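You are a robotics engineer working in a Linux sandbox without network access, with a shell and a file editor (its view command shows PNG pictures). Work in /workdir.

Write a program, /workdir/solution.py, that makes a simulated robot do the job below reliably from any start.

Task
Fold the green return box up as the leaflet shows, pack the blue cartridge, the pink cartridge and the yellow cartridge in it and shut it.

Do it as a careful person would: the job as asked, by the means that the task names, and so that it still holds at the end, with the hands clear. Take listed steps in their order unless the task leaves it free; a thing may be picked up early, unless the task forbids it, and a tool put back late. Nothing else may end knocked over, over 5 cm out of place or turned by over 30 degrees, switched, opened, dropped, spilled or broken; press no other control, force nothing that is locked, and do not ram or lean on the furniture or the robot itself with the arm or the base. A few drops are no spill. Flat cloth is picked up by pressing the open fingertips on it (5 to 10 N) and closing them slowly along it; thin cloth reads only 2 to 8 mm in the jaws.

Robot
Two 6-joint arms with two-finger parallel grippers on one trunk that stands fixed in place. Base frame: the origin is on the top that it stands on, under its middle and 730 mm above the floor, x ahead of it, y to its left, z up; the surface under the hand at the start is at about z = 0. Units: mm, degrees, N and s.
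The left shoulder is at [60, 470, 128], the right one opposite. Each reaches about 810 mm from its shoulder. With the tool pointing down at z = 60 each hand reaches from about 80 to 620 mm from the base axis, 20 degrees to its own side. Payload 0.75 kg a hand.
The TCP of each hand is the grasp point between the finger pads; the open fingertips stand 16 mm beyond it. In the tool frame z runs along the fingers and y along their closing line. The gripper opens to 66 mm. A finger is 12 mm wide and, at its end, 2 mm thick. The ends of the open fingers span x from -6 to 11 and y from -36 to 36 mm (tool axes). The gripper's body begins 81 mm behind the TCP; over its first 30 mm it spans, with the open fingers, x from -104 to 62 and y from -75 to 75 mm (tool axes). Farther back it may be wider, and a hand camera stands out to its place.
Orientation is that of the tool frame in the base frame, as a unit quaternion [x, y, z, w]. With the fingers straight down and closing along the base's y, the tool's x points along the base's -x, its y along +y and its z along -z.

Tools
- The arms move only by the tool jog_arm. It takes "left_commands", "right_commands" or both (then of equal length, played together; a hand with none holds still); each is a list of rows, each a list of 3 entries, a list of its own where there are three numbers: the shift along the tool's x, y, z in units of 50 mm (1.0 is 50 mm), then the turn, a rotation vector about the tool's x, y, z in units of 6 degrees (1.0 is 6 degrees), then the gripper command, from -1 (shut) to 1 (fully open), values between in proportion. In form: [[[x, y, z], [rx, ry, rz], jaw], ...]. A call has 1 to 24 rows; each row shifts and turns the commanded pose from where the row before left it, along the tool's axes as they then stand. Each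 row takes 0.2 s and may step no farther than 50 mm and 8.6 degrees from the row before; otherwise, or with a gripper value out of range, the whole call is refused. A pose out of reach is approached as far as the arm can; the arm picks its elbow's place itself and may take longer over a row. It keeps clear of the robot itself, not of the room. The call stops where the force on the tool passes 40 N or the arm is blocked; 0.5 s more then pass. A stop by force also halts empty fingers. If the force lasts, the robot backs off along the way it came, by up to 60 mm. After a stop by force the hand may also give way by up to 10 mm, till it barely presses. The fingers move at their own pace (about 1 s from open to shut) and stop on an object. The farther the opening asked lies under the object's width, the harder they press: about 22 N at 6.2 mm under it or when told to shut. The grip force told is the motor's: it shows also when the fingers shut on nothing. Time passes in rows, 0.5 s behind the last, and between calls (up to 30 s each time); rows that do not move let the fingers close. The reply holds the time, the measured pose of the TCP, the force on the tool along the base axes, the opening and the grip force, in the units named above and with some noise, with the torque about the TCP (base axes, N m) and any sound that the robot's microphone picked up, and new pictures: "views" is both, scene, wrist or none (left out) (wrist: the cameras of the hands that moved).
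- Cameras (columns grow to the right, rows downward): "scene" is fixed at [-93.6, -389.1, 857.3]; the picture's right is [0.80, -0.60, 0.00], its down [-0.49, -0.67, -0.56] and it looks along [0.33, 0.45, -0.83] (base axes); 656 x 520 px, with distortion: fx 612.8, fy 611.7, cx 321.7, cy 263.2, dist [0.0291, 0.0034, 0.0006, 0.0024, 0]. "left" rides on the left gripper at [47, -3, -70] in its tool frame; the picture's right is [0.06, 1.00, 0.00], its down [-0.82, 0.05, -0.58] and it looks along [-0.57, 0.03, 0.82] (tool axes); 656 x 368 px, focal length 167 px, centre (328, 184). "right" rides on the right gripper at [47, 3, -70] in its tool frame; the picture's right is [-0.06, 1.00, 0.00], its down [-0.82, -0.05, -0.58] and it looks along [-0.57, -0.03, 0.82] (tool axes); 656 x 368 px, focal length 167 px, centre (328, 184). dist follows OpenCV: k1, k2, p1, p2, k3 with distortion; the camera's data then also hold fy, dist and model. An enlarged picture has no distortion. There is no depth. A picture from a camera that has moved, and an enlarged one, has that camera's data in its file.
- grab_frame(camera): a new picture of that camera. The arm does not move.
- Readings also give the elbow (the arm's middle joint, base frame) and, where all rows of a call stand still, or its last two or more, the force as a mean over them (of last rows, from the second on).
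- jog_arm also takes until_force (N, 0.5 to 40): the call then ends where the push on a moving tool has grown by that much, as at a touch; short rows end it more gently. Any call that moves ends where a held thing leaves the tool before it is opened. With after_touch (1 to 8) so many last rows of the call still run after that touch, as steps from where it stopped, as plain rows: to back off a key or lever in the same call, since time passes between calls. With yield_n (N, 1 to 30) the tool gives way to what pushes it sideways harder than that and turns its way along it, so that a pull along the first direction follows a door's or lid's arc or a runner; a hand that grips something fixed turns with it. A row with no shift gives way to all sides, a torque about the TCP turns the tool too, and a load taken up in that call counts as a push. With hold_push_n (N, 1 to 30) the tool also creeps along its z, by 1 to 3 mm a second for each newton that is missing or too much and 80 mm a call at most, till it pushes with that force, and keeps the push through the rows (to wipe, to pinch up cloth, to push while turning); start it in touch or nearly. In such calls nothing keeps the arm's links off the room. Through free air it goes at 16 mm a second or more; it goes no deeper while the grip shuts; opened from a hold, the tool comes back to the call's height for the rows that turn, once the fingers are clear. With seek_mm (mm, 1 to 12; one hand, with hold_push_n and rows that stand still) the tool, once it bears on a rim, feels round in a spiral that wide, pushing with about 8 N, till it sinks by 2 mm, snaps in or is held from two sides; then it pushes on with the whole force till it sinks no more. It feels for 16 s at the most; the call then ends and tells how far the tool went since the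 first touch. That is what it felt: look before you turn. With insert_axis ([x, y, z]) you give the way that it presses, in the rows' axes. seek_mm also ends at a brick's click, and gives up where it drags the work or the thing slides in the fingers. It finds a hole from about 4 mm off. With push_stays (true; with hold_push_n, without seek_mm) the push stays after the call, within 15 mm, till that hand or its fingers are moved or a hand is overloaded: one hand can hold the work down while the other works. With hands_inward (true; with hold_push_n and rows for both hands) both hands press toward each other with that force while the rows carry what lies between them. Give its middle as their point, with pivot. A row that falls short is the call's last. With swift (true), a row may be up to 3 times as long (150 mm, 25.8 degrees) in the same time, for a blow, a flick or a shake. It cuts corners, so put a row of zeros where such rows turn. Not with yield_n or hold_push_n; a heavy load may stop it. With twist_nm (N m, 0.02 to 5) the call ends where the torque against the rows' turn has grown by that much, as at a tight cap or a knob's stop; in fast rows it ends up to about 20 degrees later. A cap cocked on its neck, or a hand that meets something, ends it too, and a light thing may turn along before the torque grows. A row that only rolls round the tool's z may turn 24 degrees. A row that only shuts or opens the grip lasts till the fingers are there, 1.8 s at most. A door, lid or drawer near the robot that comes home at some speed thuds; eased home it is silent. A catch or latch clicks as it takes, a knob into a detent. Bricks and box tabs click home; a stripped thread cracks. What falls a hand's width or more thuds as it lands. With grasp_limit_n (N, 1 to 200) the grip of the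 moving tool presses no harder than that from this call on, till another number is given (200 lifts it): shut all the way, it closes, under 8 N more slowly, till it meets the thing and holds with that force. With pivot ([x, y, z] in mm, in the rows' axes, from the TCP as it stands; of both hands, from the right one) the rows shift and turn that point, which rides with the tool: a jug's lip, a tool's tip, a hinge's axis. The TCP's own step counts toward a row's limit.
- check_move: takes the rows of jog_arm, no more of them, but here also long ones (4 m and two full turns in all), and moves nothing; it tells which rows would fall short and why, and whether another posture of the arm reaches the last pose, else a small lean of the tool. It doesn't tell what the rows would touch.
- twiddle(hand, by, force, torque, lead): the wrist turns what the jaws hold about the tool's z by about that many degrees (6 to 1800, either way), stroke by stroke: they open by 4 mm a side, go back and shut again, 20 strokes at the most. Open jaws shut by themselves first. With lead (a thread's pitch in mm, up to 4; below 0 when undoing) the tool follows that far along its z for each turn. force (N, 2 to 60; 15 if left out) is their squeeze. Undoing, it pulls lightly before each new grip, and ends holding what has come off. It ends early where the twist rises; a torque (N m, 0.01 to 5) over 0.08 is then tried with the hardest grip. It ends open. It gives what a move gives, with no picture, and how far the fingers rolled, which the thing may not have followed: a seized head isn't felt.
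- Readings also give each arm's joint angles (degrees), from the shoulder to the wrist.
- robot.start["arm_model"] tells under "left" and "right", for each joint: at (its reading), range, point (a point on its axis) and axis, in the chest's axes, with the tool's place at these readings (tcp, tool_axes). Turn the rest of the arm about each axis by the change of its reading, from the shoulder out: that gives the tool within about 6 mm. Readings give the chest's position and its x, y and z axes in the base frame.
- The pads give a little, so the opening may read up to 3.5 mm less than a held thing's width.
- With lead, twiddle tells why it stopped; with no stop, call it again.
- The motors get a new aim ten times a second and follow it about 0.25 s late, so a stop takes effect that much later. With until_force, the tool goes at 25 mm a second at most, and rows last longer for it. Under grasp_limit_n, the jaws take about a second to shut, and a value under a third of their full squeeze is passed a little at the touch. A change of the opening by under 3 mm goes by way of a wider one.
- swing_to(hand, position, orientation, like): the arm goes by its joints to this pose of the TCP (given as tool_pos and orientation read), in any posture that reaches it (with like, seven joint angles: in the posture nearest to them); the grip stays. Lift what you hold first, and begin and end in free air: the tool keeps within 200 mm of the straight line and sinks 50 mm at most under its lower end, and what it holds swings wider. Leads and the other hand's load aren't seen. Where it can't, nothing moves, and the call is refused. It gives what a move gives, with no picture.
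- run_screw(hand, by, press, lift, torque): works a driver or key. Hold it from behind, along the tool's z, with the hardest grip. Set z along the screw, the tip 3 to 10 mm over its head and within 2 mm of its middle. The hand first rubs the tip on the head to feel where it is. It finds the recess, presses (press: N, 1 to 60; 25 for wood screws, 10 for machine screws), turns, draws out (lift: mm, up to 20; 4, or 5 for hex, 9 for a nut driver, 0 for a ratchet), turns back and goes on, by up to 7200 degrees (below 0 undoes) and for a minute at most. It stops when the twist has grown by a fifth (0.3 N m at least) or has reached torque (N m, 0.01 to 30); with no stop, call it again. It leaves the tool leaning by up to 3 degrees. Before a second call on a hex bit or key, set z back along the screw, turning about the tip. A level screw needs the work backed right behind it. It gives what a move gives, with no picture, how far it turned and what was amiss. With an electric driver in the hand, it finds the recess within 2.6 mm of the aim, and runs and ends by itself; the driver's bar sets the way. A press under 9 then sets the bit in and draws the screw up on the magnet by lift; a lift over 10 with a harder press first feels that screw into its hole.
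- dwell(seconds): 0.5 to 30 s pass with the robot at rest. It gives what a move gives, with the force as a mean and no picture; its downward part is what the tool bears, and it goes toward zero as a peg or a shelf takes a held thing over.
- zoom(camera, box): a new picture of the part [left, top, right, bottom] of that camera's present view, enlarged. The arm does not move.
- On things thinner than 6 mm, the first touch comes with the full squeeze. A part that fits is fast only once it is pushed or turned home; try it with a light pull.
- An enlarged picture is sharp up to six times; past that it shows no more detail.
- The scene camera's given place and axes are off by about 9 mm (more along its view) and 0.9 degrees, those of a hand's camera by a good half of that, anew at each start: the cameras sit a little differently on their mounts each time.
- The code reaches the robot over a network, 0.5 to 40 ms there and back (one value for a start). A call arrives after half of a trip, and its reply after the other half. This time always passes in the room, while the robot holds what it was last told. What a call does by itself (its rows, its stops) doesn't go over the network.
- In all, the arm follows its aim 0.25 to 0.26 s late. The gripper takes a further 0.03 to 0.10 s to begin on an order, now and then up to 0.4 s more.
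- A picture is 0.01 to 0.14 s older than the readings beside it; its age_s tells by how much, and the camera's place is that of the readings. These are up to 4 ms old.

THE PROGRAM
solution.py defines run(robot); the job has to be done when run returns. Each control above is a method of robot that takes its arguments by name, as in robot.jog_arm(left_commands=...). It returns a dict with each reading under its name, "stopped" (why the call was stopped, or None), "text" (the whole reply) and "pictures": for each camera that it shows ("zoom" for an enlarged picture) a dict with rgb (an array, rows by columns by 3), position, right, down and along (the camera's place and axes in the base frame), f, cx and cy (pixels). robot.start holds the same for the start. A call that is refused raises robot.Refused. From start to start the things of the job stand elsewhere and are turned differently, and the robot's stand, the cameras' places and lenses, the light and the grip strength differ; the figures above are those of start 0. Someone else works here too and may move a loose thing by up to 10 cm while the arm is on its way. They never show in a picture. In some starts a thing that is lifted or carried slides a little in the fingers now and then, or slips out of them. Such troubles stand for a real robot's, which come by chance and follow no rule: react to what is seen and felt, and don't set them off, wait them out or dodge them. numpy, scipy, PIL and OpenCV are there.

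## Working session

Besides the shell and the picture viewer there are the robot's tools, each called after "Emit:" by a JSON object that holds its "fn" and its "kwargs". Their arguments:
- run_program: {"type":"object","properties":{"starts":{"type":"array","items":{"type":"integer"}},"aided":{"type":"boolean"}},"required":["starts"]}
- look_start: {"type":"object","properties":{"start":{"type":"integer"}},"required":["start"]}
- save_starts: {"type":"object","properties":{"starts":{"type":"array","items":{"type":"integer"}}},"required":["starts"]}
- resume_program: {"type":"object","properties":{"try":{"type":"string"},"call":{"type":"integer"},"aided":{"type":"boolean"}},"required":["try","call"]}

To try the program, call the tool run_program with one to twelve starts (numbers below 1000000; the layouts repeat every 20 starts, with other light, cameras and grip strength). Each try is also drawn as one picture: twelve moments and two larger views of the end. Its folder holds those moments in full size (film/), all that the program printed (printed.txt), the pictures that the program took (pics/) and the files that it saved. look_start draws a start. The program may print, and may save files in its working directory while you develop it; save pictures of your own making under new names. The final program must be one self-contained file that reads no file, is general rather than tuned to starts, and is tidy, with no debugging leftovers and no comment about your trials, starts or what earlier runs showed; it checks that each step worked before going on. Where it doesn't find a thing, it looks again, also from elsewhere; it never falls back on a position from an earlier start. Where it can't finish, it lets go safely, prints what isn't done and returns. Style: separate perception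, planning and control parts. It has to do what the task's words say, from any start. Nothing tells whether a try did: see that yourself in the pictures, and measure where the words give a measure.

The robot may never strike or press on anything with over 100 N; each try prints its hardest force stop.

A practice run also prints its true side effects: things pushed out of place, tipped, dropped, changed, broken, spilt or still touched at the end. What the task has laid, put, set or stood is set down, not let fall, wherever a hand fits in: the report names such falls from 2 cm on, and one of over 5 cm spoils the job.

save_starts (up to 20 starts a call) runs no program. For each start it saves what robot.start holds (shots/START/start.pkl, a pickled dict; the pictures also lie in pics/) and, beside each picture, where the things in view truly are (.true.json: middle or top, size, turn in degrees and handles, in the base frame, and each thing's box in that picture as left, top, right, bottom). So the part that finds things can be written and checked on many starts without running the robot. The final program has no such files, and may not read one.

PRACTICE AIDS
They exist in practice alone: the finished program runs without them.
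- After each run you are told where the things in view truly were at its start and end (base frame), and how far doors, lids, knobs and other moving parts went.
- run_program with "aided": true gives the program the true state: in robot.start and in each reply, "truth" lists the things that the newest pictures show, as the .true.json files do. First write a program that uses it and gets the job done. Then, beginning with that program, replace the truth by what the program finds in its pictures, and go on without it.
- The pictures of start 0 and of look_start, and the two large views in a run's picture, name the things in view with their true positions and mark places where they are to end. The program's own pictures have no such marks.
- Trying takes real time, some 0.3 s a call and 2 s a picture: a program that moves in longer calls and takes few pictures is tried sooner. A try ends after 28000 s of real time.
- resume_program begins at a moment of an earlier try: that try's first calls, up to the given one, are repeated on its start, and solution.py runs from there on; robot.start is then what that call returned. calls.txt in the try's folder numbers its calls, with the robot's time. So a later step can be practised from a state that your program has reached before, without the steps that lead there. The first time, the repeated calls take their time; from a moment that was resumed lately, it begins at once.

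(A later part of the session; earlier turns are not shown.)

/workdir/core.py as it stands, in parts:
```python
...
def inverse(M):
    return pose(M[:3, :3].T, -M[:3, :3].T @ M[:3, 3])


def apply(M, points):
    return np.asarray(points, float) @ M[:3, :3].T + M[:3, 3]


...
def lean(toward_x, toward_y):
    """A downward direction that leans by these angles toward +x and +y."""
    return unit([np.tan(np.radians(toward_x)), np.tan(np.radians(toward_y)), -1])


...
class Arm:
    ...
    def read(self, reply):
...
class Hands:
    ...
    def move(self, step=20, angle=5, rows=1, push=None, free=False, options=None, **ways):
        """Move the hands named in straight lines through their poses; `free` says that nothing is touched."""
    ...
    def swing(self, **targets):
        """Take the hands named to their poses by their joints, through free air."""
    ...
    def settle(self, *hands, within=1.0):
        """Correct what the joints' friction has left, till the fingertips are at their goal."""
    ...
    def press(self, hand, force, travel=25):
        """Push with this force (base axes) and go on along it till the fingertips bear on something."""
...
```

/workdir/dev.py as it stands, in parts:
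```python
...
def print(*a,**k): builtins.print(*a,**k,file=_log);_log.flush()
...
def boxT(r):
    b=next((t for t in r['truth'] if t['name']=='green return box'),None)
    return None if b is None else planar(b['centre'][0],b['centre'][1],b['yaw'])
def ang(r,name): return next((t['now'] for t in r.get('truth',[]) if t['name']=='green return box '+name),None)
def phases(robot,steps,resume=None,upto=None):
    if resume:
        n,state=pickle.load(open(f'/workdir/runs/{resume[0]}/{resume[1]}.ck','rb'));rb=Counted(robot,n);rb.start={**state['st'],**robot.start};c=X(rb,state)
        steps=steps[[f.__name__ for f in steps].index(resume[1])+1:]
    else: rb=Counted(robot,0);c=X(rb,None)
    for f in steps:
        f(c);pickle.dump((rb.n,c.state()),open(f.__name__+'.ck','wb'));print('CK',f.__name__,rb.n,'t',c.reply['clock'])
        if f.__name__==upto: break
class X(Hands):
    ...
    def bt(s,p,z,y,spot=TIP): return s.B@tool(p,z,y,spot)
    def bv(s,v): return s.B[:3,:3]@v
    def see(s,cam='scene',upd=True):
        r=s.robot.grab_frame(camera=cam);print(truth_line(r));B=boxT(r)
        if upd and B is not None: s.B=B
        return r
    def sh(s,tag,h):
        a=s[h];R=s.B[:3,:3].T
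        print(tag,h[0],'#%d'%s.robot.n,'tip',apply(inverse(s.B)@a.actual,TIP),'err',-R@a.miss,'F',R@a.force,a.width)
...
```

```bash
cd /workdir && ./lg | cut -c1-900
```

```text
above l #2 tip [2.4 -2.2 107.4] err [2.4 -2.2 7.4] F [5.7 -4.9 0.1] 66
low l #3 tip [0.4 -3.3 12.3] err [0.4 -3.3 4.3] F [0.1 -0.7 2.3] 66
settled l #7 tip [0.1 -0.7 8. ] err [0.1 -0.7 0. ] F [4.1 -4.1 -1.6] 66
True
pressed l #10 tip [-1.5 2.5 4.2] err [-1.5 2.5 -0. ] F [-2.7 2.7 9.2] 65.5
dragged l #12 tip [-108. -205. 5.6] err [12.3 5.2 1.4] F [-0.2 8.1 6.4] 65.6 | box[189, 9, 2] yaw-9 tilt0
dragged l #14 tip [-25.3 10.3 4.9] err [-0.1 -2.2 0.7] F [1.4 -8. 4.5] 65.9 | box[192, 44, 2] yaw-7 tilt0
dragged l #16 tip [-18. -10.3 4.8] err [-3.3 -2.6 0.6] F [0.3 -7.5 4.6] 65.9 | box[197, 55, 2] yaw-5 tilt0
dragged l #18 tip [-20.2 -17.9 4.9] err [-5.4 -3. 0.7] F [-0.1 -6.5 3.7] 65.9 | box[201, 59, 2] yaw-4 tilt0
up l #21 tip [-0.3 -0.1 101.1] err [-0.3 -0.1 1.1] F [-0.8 0. -3.5] 65.9 | box[202, 60, 2] yaw-4 tilt0
CK drag 22 t 26.2
over r #27 tip [-20.3 -28.5 11.3] err [-0.3 -0.5 -0.6] F [1. 2.7 3.4] 66.1
True
held r #29 tip [-23.1 -31.3 7.2] err [-3.2 -3.2 -0. ] F [-1. -4.4 15.4] 66 | box[202, 60, 2] yaw-4 tilt0
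over l #34 tip [145.7 -10.4 3.3] err [-0.3 -0.4 -0.7] F [11.3 -10.3 -1.4] 0
True
touch l #36 tip [145.3 -9.8 1.9] err [-0.7 0.2 -0. ] F [9. -6.4 5.5] 0
edge l #37 tip [140.2 -9.5 2. ] err [-0.8 0.5 0.1] F [11. -6. 0.] 0
lift l #38 tip [123.7 -17.8 8.1] err [-16.3 -7.8 -1.8] F [0.2 0.3 -2.4] 0 | box[201, 61, 2] yaw-4 tilt0
lift l #40 tip [124.5 -11.8 27.2] err [-8.3 -1.8 -1.6] F [8.3 -9. -1.9] 0 | box[201, 61, 2] yaw-4 tilt0
60 l #42 tip [107.7 -9.4 44.5] err [-1.5 0.6 -1. ] F [8.7 -8.9 -0.6] 0 | box[201, 61, 2] yaw-4 tilt0 | box[201, 61, 2] yaw-4 tilt0
120 l #47 tip [55.7 45. 42.7] err [-3.6 3. -1.4] F [5.9 -4.7 -1.3] 0 | box[201, 61, 2] yaw-4 tilt0 | box[201, 61, 2] yaw-4 tilt0 | box[201, 61, 2] yaw-4 tilt0 | box[201, 61, 2] yaw-4 tilt0 | box[201, 61, 2] yaw-4 tilt0 | box[201, 61, 2] yaw-4 tilt0 | box[201, 62, 2] yaw-4 tilt0 | box[201, 62, 2] yaw-4 tilt0
130 l #65 tip [48.9 44.5 36.2] err [-3.3 2.5 -3.3] F [6.3 -5. -1.4] 0 | box[201, 62, 2] yaw-4 tilt0 | box[201, 62, 2] yaw-4 tilt0
140 l #69 tip [40.5 47.8 32.9] err [-5.5 5.8 -1. ] F [5.8 -5.6 -2.4] 0 | box[201, 62, 2] yaw-4 tilt0 | box[201, 62, 2] yaw-4 tilt0
150 l #73 tip [37.8 46.1 26. ] err [-3.1 4.1 -1.2] F [5.3 -5. -2.6] 0 | box[201, 62, 2] yaw-4 tilt0 | box[201, 62, 2] yaw-4 tilt0
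160 l #77 tip [30.6 46.8 20.4] err [-6.5 4.8 0.6] F [1.3 -0.8 2.7] 0 | box[201, 62, 2] yaw-4 tilt0 | box[201, 62, 2] yaw-4 tilt0
CK rs 80 t 159.6
```

```bash
cd /workdir && cat > e4.py <<'E'
def drag(c): pass
def hold(c,x,y=-35):
    H=lambda z:c.bt([x,y,z],lean(0,35),[-1,0,0],(11,0,16))
    c['right'].opening=66
    c.swing(right=H(80));c.move(right=H(20),step=10,free=True);c.move(right=H(7),step=3,free=True);c.settle('right');c.sh('over','right')
    print(c.press('right',[0,0,-15]));c.sh('held','right');c.see()
def rs(c):
    c['left'].opening=66
    c.swing(left=c.bt([130,60,100],lean(-24,0),[1,0,0]))
    hold(c,-40)
    S=(2.5,33,16)
    at=lambda:apply(inverse(c.B)@c['left'].actual,S)
    for tl,fx,fz in[(8,3,3),(20,3,3),(35,3,3),(50,3,3),(8,6,3),(20,6,3),(35,6,3),(50,6,3),(12,5,1),(20,5,1),(35,5,1)]:
        L=lambda x,z:c.bt([x,10,z],lean(-tl,0),[1,0,0],S)
        c.move(left=L(135,20),free=True);c.move(left=L(135,3),step=4,push=dict(left=[0,0,-3]));c.move(left=L(135,12),push=dict(left=[0,0,0]),step=4)
        c.move(left=L(150,10),free=True,step=5);c.move(left=L(146,4),step=2,free=True);c.settle('left')
        c.press('left',[0,0,-fz]);p=at();z0=p[2];o=f'{tl} {fx} {fz} touch{p}'
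        c.move(left=L(140.5,z0),step=2,rows=4,push=dict(left=c.bv([-fx,0,-fz])));o+=f' edge{at()}'
        c.move(left=L(140.5,z0),rows=3,push=dict(left=c.bv([-fx,0,0])));o+=f' {at()}'
        c.move(left=L(140,z0+8),step=1.5);o+=f' lift{at()}';r=c.robot.grab_frame(camera='left');print(o,'RS',ang(r,'right side'))
        if boxT(r) is not None: c.B=boxT(r)
        c.move(left=L(150,12),push=dict(left=[0,0,0]),rows=3)
    c.see()
def run(robot): phases(robot,[drag,rs],('024_start13','drag'))
E
./mk e4.py
```

```text
(no output)
```

Emit:
{"fn": "resume_program", "kwargs": {"try": "runs/024_start13", "call": 22, "aided": true}}

```text
start 13: the program crashed; ended at 94 s after 55 calls; force stops 0; side effects: ink box is still touched; picture: runs/025_start13/film.png
truly, at the start (base frame, mm): green return box middle [295.0, 174.0, 2.0], turned -7.0 degrees; blue cartridge middle [189.0, -112.0, 8.0], turned 153.0 degrees; green return box inside top [295.0, 176.0, 3.0], turned -7.0 degrees; pink cartridge middle [448.0, -62.0, 8.0], turned 85.0 degrees; yellow cartridge middle [424.0, -152.0, 8.0], turned 16.0 degrees; green return box right side middle [404.0, 160.0, 2.0], turned to -0.0 degrees (shut 90.0, open 0.0); green return box right front ear middle [393.0, 73.0, 2.0], turned to -0.0 degrees (shut 90.0, open 0.0); green return box right back ear middle [415.0, 247.0, 2.0], turned to 0.0 degrees (shut 90.0, open 0.0); green return box front wall middle [283.0, 84.0, 2.0], turned to -0.0 degrees (shut 90.0, open 0.0); green return box back wall middle [306.0, 264.0, 2.0], turned to -0.0 degrees (shut 90.0, open 0.0); green return box wall top middle [279.0, 52.0, 2.0], turned to -0.0 degrees (shut 90.0, open 0.0); green return box inner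 wall middle [275.0, 20.0, 2.0], turned to -0.0 degrees (shut 90.0, open 0.0); green return box right lid wing middle [414.0, 340.0, 2.0], turned to 0.0 degrees (shut 90.0, open 0.0); green return box lid middle [316.0, 349.0, 2.0], turned to -0.0 degrees (shut 90.0, open 0.0); leaflet middle [598.0, 319.0, 133.0], turned -88.0 degrees; green return box left side middle [185.0, 187.0, 2.0], turned to -0.0 degrees (shut 90.0, open 0.0)
truly, at the end (base frame, mm): green return box middle [202.0, 60.0, 2.0], turned -4.0 degrees; blue cartridge middle [154.0, -188.0, 8.0], turned 174.0 degrees; green return box inside top [202.0, 62.0, 3.0], turned -4.0 degrees; pink cartridge middle [448.0, -62.0, 8.0], turned 85.0 degrees; yellow cartridge middle [424.0, -152.0, 8.0], turned 16.0 degrees; green return box right side middle [313.0, 53.0, 2.0], turned to -0.0 degrees (shut 90.0, open 0.0); green return box front wall middle [196.0, -30.0, 2.0], turned to 0.0 degrees (shut 90.0, open 0.0); green return box left side middle [92.0, 68.0, 2.0], turned to 0.1 degrees (shut 90.0, open 0.0); green return box left front ear middle [86.0, -20.0, 2.0], turned to 0.1 degrees (shut 90.0, open 0.0); green return box wall top middle [194.0, -63.0, 2.0], turned to 0.0 degrees (shut 90.0, open 0.0); green return box right back ear middle [318.0, 140.0, 2.0], turned to 0.2 degrees (shut 90.0, open 0.0); green return box right front ear middle [307.0, -35.0, 2.0], turned to 0.1 degrees (shut 90.0, open 0.0); green return box inner wall middle [192.0, -94.0, 2.0], turned to -0.0 degrees (shut 90.0, open 0.0); green return box back wall middle [208.0, 151.0, 2.0], turned to 0.0 degrees (shut 90.0, open 0.0); green return box left back ear middle [98.0, 155.0, 2.0], turned to 0.2 degrees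 (shut 90.0, open 0.0); green return box right lid wing middle [312.0, 233.0, 2.0], turned to 0.0 degrees (shut 90.0, open 0.0)
truly, parts that move: green return box right side turns from 90 (shut) to 0 (open) degrees: -0 at the start, -0.1 to 0.1 on the way, -0 at the end; green return box right front ear turns from 90 (shut) to 0 (open) degrees: -0 at the start, -0 to 0.1 on the way, 0.1 at the end; green return box right back ear turns from 90 (shut) to 0 (open) degrees: 0 at the start, 0 to 0.2 on the way, 0.2 at the end; green return box front wall turns from 90 (shut) to 0 (open) degrees: -0 at the start, -0 to -0 on the way, 0 at the end; green return box back wall turns from 90 (shut) to 0 (open) degrees: -0 at the start, -0.1 to -0 on the way, 0 at the end; green return box wall top turns from 90 (shut) to 0 (open) degrees: -0 at the start, -0 to -0 on the way, 0 at the end; green return box inner wall turns from 90 (shut) to 0 (open) degrees: -0 at the start, -0 to -0 on the way, -0 at the end; green return box right lid wing turns from 90 (shut) to 0 (open) degrees: 0 at the start, 0 to 0.1 on the way, 0 at the end
Traceback (most recent call last):
  File "solution.py", line 442, in run
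    def run(robot): phases(robot,[drag,rs],('024_start13','drag'))
                    ~~~~~~^^^^^^^^^^^^^^^^^^^^^^^^^^^^^^^^^^^^^^^^
  File "solution.py", line 397, in phases
    f(c);pickle.dump((rb.n,c.state()),open(f.__name__+'.ck','wb'));print('CK',f.__name__,rb.n,'t',c.reply['clock'])
    ~^^^
  File "solution.py", line 434, in rs
    c.move(left=L(150,10),free=True,step=5);c.move(left=L(146,4),step=2,free=True);c.settle('left')
    ~~~~~~^^^^^^^^^^^^^^^^^^^^^^^^^^^^^^^^^
  File "solution.py", line 308, in move
    done = self.follow({hand: self[hand].joints_along(poses[hand]) for hand in ways}, push, **(options or {}))
                              ~~~~~~~~~~~~~~~~~~~~~~~^^^^^^^^^^^^^
  File "solution.py", line 228, in joints_along
    raise Trouble(f'the {self.hand} arm cannot reach {np.round(target[:3, 3])}')
<run_path>.Trouble: the left arm cannot reach [332.  58.  47.]
```

```bash
cd /workdir && ./lg | cut -c1-900
```

```text
over r #30 tip [-39.9 -26.7 12.6] err [0. 1.4 0.7] F [-0.9 0.7 2.2] 66.1
True
held r #32 tip [-40.3 -30.4 7. ] err [-0.3 -2.4 -0. ] F [-0.6 -3.2 16. ] 66.1 | box[202, 60, 2] yaw-4 tilt0
8 3 3 touch[147.1 10.8 6.3] edge[133.2 7.1 4.9] [130.8 5.6 5.8] lift[131.2 4.9 12. ] RS -0
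20 3 3 touch[145.9 10.3 1.9] edge[142. 10.4 2.3] [139.4 9. 2.4] lift[133.6 4.2 10.7] RS 0
35 3 3 touch[146.4 10.1 2.4] edge[139.6 9.4 3. ] [139.3 9.8 3.7] lift[133.9 5.6 10.8] RS -0
```

```bash
cd /workdir && python - <<'E'
s=open('e4.py').read()
a=s.index("    S=(2.5,33,16)");b=s.index("def run")
s=s[:a]+'''    for tl,op in[(24,0),(20,66),(0,0)]:
        S=(2.5,op/2,16);c['left'].opening=op
        at=lambda:apply(inverse(c.B)@c['left'].actual,S)[[0,2]]
        L=lambda x,z:c.bt([x,20,z],lean(-tl,0),[1,0,0],S)
        c.move(left=L(135,20),free=True);o=[]
        for x in (134,137,138,139,140,141,142,143,144,147):
            c.move(left=L(x,7),step=2,free=True,push=dict(left=[0,0,0]));c.settle('left',within=0.7)
            c.move(left=L(x,2),step=1,push=dict(left=[0,0,-3]));o.append(at())
        print(tl,op,*o);o=[]
        for f in(1,2,4,8,14,4,1):
            c.move(left=L(147,1.5),rows=3,push=dict(left=[0,0,-f]));o.append(np.r_[at(),c['left'].force[2]])
        print(*o)
        c.move(left=L(147,20),push=dict(left=[0,0,0]))
    c.see()
'''+s[b:]
open('e4.py','w').write(s)
E
./mk e4.py
```

```text
(no output)
```

Emit:
{"fn": "resume_program", "kwargs": {"try": "runs/024_start13", "call": 22, "aided": true}}

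```text
start 13: the program ran to its end; ended at 245 s after 191 calls; force stops 0; side effects: ink box is still touched; picture: runs/026_start13/film.png
truly, at the start (base frame, mm): green return box middle [295.0, 174.0, 2.0], turned -7.0 degrees; blue cartridge middle [189.0, -112.0, 8.0], turned 153.0 degrees; green return box inside top [295.0, 176.0, 3.0], turned -7.0 degrees; pink cartridge middle [448.0, -62.0, 8.0], turned 85.0 degrees; yellow cartridge middle [424.0, -152.0, 8.0], turned 16.0 degrees; green return box right side middle [404.0, 160.0, 2.0], turned to -0.0 degrees (shut 90.0, open 0.0); green return box right front ear middle [393.0, 73.0, 2.0], turned to -0.0 degrees (shut 90.0, open 0.0); green return box right back ear middle [415.0, 247.0, 2.0], turned to 0.0 degrees (shut 90.0, open 0.0); green return box front wall middle [283.0, 84.0, 2.0], turned to -0.0 degrees (shut 90.0, open 0.0); green return box back wall middle [306.0, 264.0, 2.0], turned to -0.0 degrees (shut 90.0, open 0.0); green return box wall top middle [279.0, 52.0, 2.0], turned to -0.0 degrees (shut 90.0, open 0.0); green return box inner wall middle [275.0, 20.0, 2.0], turned to -0.0 degrees (shut 90.0, open 0.0); green return box right lid wing middle [414.0, 340.0, 2.0], turned to 0.0 degrees (shut 90.0, open 0.0); green return box lid middle [316.0, 349.0, 2.0], turned to -0.0 degrees (shut 90.0, open 0.0); leaflet middle [598.0, 319.0, 133.0], turned -88.0 degrees; green return box left side middle [185.0, 187.0, 2.0], turned to -0.0 degrees (shut 90.0, open 0.0)
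truly, at the end (base frame, mm): green return box middle [202.0, 61.0, 2.0], turned -4.0 degrees; blue cartridge middle [154.0, -188.0, 8.0], turned 174.0 degrees; green return box inside top [202.0, 62.0, 3.0], turned -4.0 degrees; pink cartridge middle [448.0, -62.0, 8.0], turned 85.0 degrees; yellow cartridge middle [424.0, -152.0, 8.0], turned 16.0 degrees; green return box right side middle [313.0, 53.0, 2.0], turned to 0.0 degrees (shut 90.0, open 0.0); green return box front wall middle [196.0, -30.0, 2.0], turned to 0.0 degrees (shut 90.0, open 0.0); green return box left side middle [92.0, 68.0, 2.0], turned to 0.1 degrees (shut 90.0, open 0.0); green return box right back ear middle [318.0, 141.0, 2.0], turned to 0.1 degrees (shut 90.0, open 0.0); green return box left front ear middle [86.0, -20.0, 2.0], turned to 0.1 degrees (shut 90.0, open 0.0); green return box wall top middle [194.0, -62.0, 2.0], turned to -0.0 degrees (shut 90.0, open 0.0); green return box right front ear middle [307.0, -34.0, 2.0], turned to 0.1 degrees (shut 90.0, open 0.0); green return box inner wall middle [192.0, -94.0, 2.0], turned to -0.0 degrees (shut 90.0, open 0.0); green return box back wall middle [208.0, 151.0, 2.0], turned to 0.0 degrees (shut 90.0, open 0.0); green return box left back ear middle [98.0, 155.0, 2.0], turned to 0.1 degrees (shut 90.0, open 0.0); green return box right lid wing middle [312.0, 233.0, 2.0], turned to 0.0 degrees (shut 90.0, open 0.0)
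truly, parts that move: green return box right side turns from 90 (shut) to 0 (open) degrees: -0 at the start, -0.1 to 0.6 on the way, 0 at the end; green return box right front ear turns from 90 (shut) to 0 (open) degrees: -0 at the start, -0 to 0.1 on the way, 0.1 at the end; green return box right back ear turns from 90 (shut) to 0 (open) degrees: 0 at the start, 0 to 0.2 on the way, 0.1 at the end; green return box front wall turns from 90 (shut) to 0 (open) degrees: -0 at the start, -0 to -0 on the way, 0 at the end; green return box back wall turns from 90 (shut) to 0 (open) degrees: -0 at the start, -0 to -0 on the way, 0 at the end; green return box wall top turns from 90 (shut) to 0 (open) degrees: -0 at the start, -0 to -0 on the way, -0 at the end; green return box inner wall turns from 90 (shut) to 0 (open) degrees: -0 at the start, -0 to -0 on the way, -0 at the end; green return box right lid wing turns from 90 (shut) to 0 (open) degrees: 0 at the start, 0 to 0.1 on the way, 0 at the end
```

```bash
cd /workdir && ./lg | cut -c1-900
```

```text
over r #29 tip [-40.2 -28. 11.8] err [-0.2 0. -0.1] F [-1.9 2.8 -2.9] 66.1
True
held r #31 tip [-40.4 -32.2 7.2] err [-0.4 -4.2 -0. ] F [-1.4 -3. 16.2] 66.1 | box[202, 60, 2] yaw-4 tilt0
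24 0 [134.3 4.6] [138. 4.2] [137.8 4.4] [138.3 4.2] [140.7 2. ] [141.4 1.8] [140.8 1.6] [141.7 1.8] [144.2 1.9] [145.9 1.8]
[145.6 1.9 2.4] [145.6 1.8 8.6] [145.6 1.8 5.3] [145.6 1.8 7.2] [145.7 1.8 12.3] [145.4 2.1 -1.3] [145.2 2.8 -1.9]
20 66 [133.8 4.3] [137.1 4.3] [138.9 4.1] [138. 4.6] [141.5 2.1] [141.2 2. ] [141.9 2.1] [144.8 1.7] [144.5 2. ] [147.4 1.8]
[147.3 1.9 5.2] [147.4 1.8 8.6] [147.5 1.8 10.1] [147.5 1.8 10.2] [147.8 1.7 14.7] [147.6 5. -0.9] [146.6 6.4 -1. ]
0 0 [135.1 4. ] [135.4 4.1] [138.2 4.2] [139.9 4.1] [140.6 4.2] [139.5 4.1] [141.7 1.2] [140.6 4. ] [143.5 1.3] [147.1 1.3]
[147.1 1.3 3.9] [147.1 1.3 5.2] [147.1 1.3 4.1] [147.1 1.3 9.5] [147.1 1.3 11.7] [147. 2.1 -0.9] [147.4 2.6 -4.2] | box[202, 61, 2] yaw-4 tilt0
CK rs 213 t 245.1
```

```bash
cd /workdir && python - <<'E'
s=open('e4.py').read()
a=s.index("    for tl,op in");b=s.index("def run")
s=s[:a]+'''    for tl,op,fx in[(24,0,5),(24,0,8),(24,0,11),(17,0,8),(30,0,8),(45,0,8),(14,66,8),(25,66,8),(35,66,8),(24,0,8),(25,66,5),(25,66,11)]:
        S=(2.5,op/2,16);c['left'].opening=op
        at=lambda:apply(inverse(c.B)@c['left'].actual,S)[[0,2]]
        L=lambda x,z:c.bt([x,20,z],lean(-tl,0),[1,0,0],S)
        c.move(left=L(135,20),free=True,push=dict(left=[0,0,0]));c.move(left=L(135,3),step=4,push=dict(left=[0,0,-3]));c.move(left=L(135,12),push=dict(left=[0,0,0]),step=4)
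        c.move(left=L(148,10),free=True,step=5);c.move(left=L(145,1.5),step=2,push=dict(left=[0,0,-2]));p=at();z0=p[1];o=f'{tl} {op} {fx} touch{p}'
        c.move(left=L(140.5,z0),step=2,rows=6,push=dict(left=c.bv([-fx,0,-2.5])));o+=f' edge{at()}'
        for dz in(0,2,4,8):
            c.move(left=L(140.5,z0+dz),rows=4,push=dict(left=c.bv([-fx,0,0])));r=c.robot.grab_frame(camera='left');o+=f" {at()}{ang(r,'right side')}"
        print(o)
        c.move(left=L(150,12),push=dict(left=[0,0,0]),rows=3);c.see()
'''+s[b:]
s=s.replace("hold(c,-40)","hold(c,-40,-10)").replace("[0,0,-15]","[0,0,-24]")
open('e4.py','w').write(s)
E
./mk e4.py
```

```text
(no output)
```

Emit:
{"fn": "resume_program", "kwargs": {"try": "runs/024_start13", "call": 22, "aided": true}}

```text
start 13: the program crashed; ended at 120 s after 94 calls; force stops 0; side effects: ink box is still touched; picture: runs/027_start13/film.png
truly, at the start (base frame, mm): green return box middle [295.0, 174.0, 2.0], turned -7.0 degrees; blue cartridge middle [189.0, -112.0, 8.0], turned 153.0 degrees; green return box inside top [295.0, 176.0, 3.0], turned -7.0 degrees; pink cartridge middle [448.0, -62.0, 8.0], turned 85.0 degrees; yellow cartridge middle [424.0, -152.0, 8.0], turned 16.0 degrees; green return box right side middle [404.0, 160.0, 2.0], turned to -0.0 degrees (shut 90.0, open 0.0); green return box right front ear middle [393.0, 73.0, 2.0], turned to -0.0 degrees (shut 90.0, open 0.0); green return box right back ear middle [415.0, 247.0, 2.0], turned to 0.0 degrees (shut 90.0, open 0.0); green return box front wall middle [283.0, 84.0, 2.0], turned to -0.0 degrees (shut 90.0, open 0.0); green return box back wall middle [306.0, 264.0, 2.0], turned to -0.0 degrees (shut 90.0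, open 0.0); green return box wall top middle [279.0, 52.0, 2.0], turned to -0.0 degrees (shut 90.0, open 0.0); green return box inner wall middle [275.0, 20.0, 2.0], turned to -0.0 degrees (shut 90.0, open 0.0); green return box right lid wing middle [414.0, 340.0, 2.0], turned to 0.0 degrees (shut 90.0, open 0.0); green return box lid middle [316.0, 349.0, 2.0], turned to -0.0 degrees (shut 90.0, open 0.0); leaflet middle [598.0, 319.0, 133.0], turned -88.0 degrees; green return box left side middle [185.0, 187.0, 2.0], turned to -0.0 degrees (shut 90.0, open 0.0)
truly, at the end (base frame, mm): green return box middle [201.0, 61.0, 2.0], turned -4.0 degrees; blue cartridge middle [154.0, -188.0, 8.0], turned 174.0 degrees; green return box inside top [201.0, 63.0, 3.0], turned -4.0 degrees; pink cartridge middle [448.0, -62.0, 8.0], turned 85.0 degrees; yellow cartridge middle [424.0, -152.0, 8.0], turned 16.0 degrees; green return box right side middle [312.0, 54.0, 2.0], turned to 0.0 degrees (shut 90.0, open 0.0); green return box left side middle [91.0, 68.0, 2.0], turned to 0.1 degrees (shut 90.0, open 0.0); green return box right back ear middle [317.0, 142.0, 2.0], turned to 0.2 degrees (shut 90.0, open 0.0); green return box front wall middle [195.0, -29.0, 2.0], turned to 0.1 degrees (shut 90.0, open 0.0); green return box left front ear middle [85.0, -19.0, 2.0], turned to 0.1 degrees (shut 90.0, open 0.0); green return box right front ear middle [306.0, -33.0, 2.0], turned to 0.1 degrees (shut 90.0, open 0.0); green return box back wall middle [207.0, 152.0, 2.0], turned to 0.0 degrees (shut 90.0, open 0.0); green return box wall top middle [193.0, -62.0, 2.0], turned to 0.0 degrees (shut 90.0, open 0.0); green return box left back ear middle [96.0, 156.0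, 2.0], turned to 0.2 degrees (shut 90.0, open 0.0); green return box inner wall middle [191.0, -94.0, 2.0], turned to -0.0 degrees (shut 90.0, open 0.0); green return box right lid wing middle [310.0, 234.0, 2.0], turned to 0.0 degrees (shut 90.0, open 0.0)
truly, parts that move: green return box right side turns from 90 (shut) to 0 (open) degrees: -0 at the start, -0 to 2.8 on the way, 0 at the end; green return box right front ear turns from 90 (shut) to 0 (open) degrees: -0 at the start, -0 to 0.1 on the way, 0.1 at the end; green return box right back ear turns from 90 (shut) to 0 (open) degrees: 0 at the start, 0 to 0.2 on the way, 0.2 at the end; green return box front wall turns from 90 (shut) to 0 (open) degrees: -0 at the start, -0 to 0.1 on the way, 0.1 at the end; green return box back wall turns from 90 (shut) to 0 (open) degrees: -0 at the start, -0 to -0 on the way, 0 at the end; green return box wall top turns from 90 (shut) to 0 (open) degrees: -0 at the start, -0 to -0 on the way, 0 at the end; green return box inner wall turns from 90 (shut) to 0 (open) degrees: -0 at the start, -0 to -0 on the way, -0 at the end; green return box right lid wing turns from 90 (shut) to 0 (open) degrees: 0 at the start, 0 to 0.1 on the way, 0 at the end
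Traceback (most recent call last):
  File "solution.py", line 440, in run
    def run(robot): phases(robot,[drag,rs],('024_start13','drag'))
                    ~~~~~~^^^^^^^^^^^^^^^^^^^^^^^^^^^^^^^^^^^^^^^^
  File "solution.py", line 397, in phases
    f(c);pickle.dump((rb.n,c.state()),open(f.__name__+'.ck','wb'));print('CK',f.__name__,rb.n,'t',c.reply['clock'])
    ~^^^
  File "solution.py", line 434, in rs
    c.move(left=L(148,10),free=True,step=5);c.move(left=L(145,1.5),step=2,push=dict(left=[0,0,-2]));p=at();z0=p[1];o=f'{tl} {op} {fx} touch{p}'
    ~~~~~~^^^^^^^^^^^^^^^^^^^^^^^^^^^^^^^^^
  File "solution.py", line 308, in move
    done = self.follow({hand: self[hand].joints_along(poses[hand]) for hand in ways}, push, **(options or {}))
                              ~~~~~~~~~~~~~~~~~~~~~~~^^^^^^^^^^^^^
  File "solution.py", line 228, in joints_along
    raise Trouble(f'the {self.hand} arm cannot reach {np.round(target[:3, 3])}')
<run_path>.Trouble: the left arm cannot reach [357.  68.  22.]
```

```bash
cd /workdir && ./lg | cut -c1-900
```

```text
over r #30 tip [-38.7 -2.8 11.4] err [1.3 0.2 -0.5] F [1.4 7.3 -2.7] 66.1
True
held r #32 tip [-40.3 -6.8 7. ] err [-0.3 -3.8 -0. ] F [-1.5 -5.6 25.8] 66.1 | box[202, 60, 2] yaw-4 tilt0
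24 0 5 touch[146.4 1.5] edge[140.2 1.9] [129.5 5.5]0 [129.1 8.8]0 [130.3 11. ]0 [129.4 11.6]0 | box[202, 60, 2] yaw-4 tilt0
24 0 8 touch[147.3 1.8] edge[140.1 2. ] [140.1 2.5]0.1 [120.9 5. ]0 [119.4 6.5]0 [120.2 10.7]0 | box[202, 60, 2] yaw-4 tilt0
24 0 11 touch[145. 1.7] edge[140. 2.] [139.7 2.7]0.2 [112.9 7.1]0 [112.8 7.7]0 [112.8 9.4]0 | box[202, 61, 2] yaw-4 tilt0
17 0 8 touch[146.4 1.5] edge[139.9 1.8] [139.9 2.8]1 [139.5 4.6]2.8 [120.8 7.8]1.1 [120.2 9.2]1.1 | box[201, 61, 2] yaw-4 tilt0 RS=1
30 0 8 touch[147. 1.9] edge[140.5 2. ] [140.4 2.3]0 [122.4 6.9]0 [121.3 8.1]0 [121.3 10.8]0 | box[201, 61, 2] yaw-4 tilt0
```

```bash
cd /workdir; ls
```

```text
calfit.pkl
core.py
dev.py
devhead.py
e1.py
e2.py
e3.py
e4.py
geo.py
kin.py
last
lay.py
lg
lib0.py
lib1.py
mk
mos.py
pics
runs
shots
solution.py
start0
t.py
t2.py
t3.py
t4.py
t5.py
t6.py
t7.py
v
```

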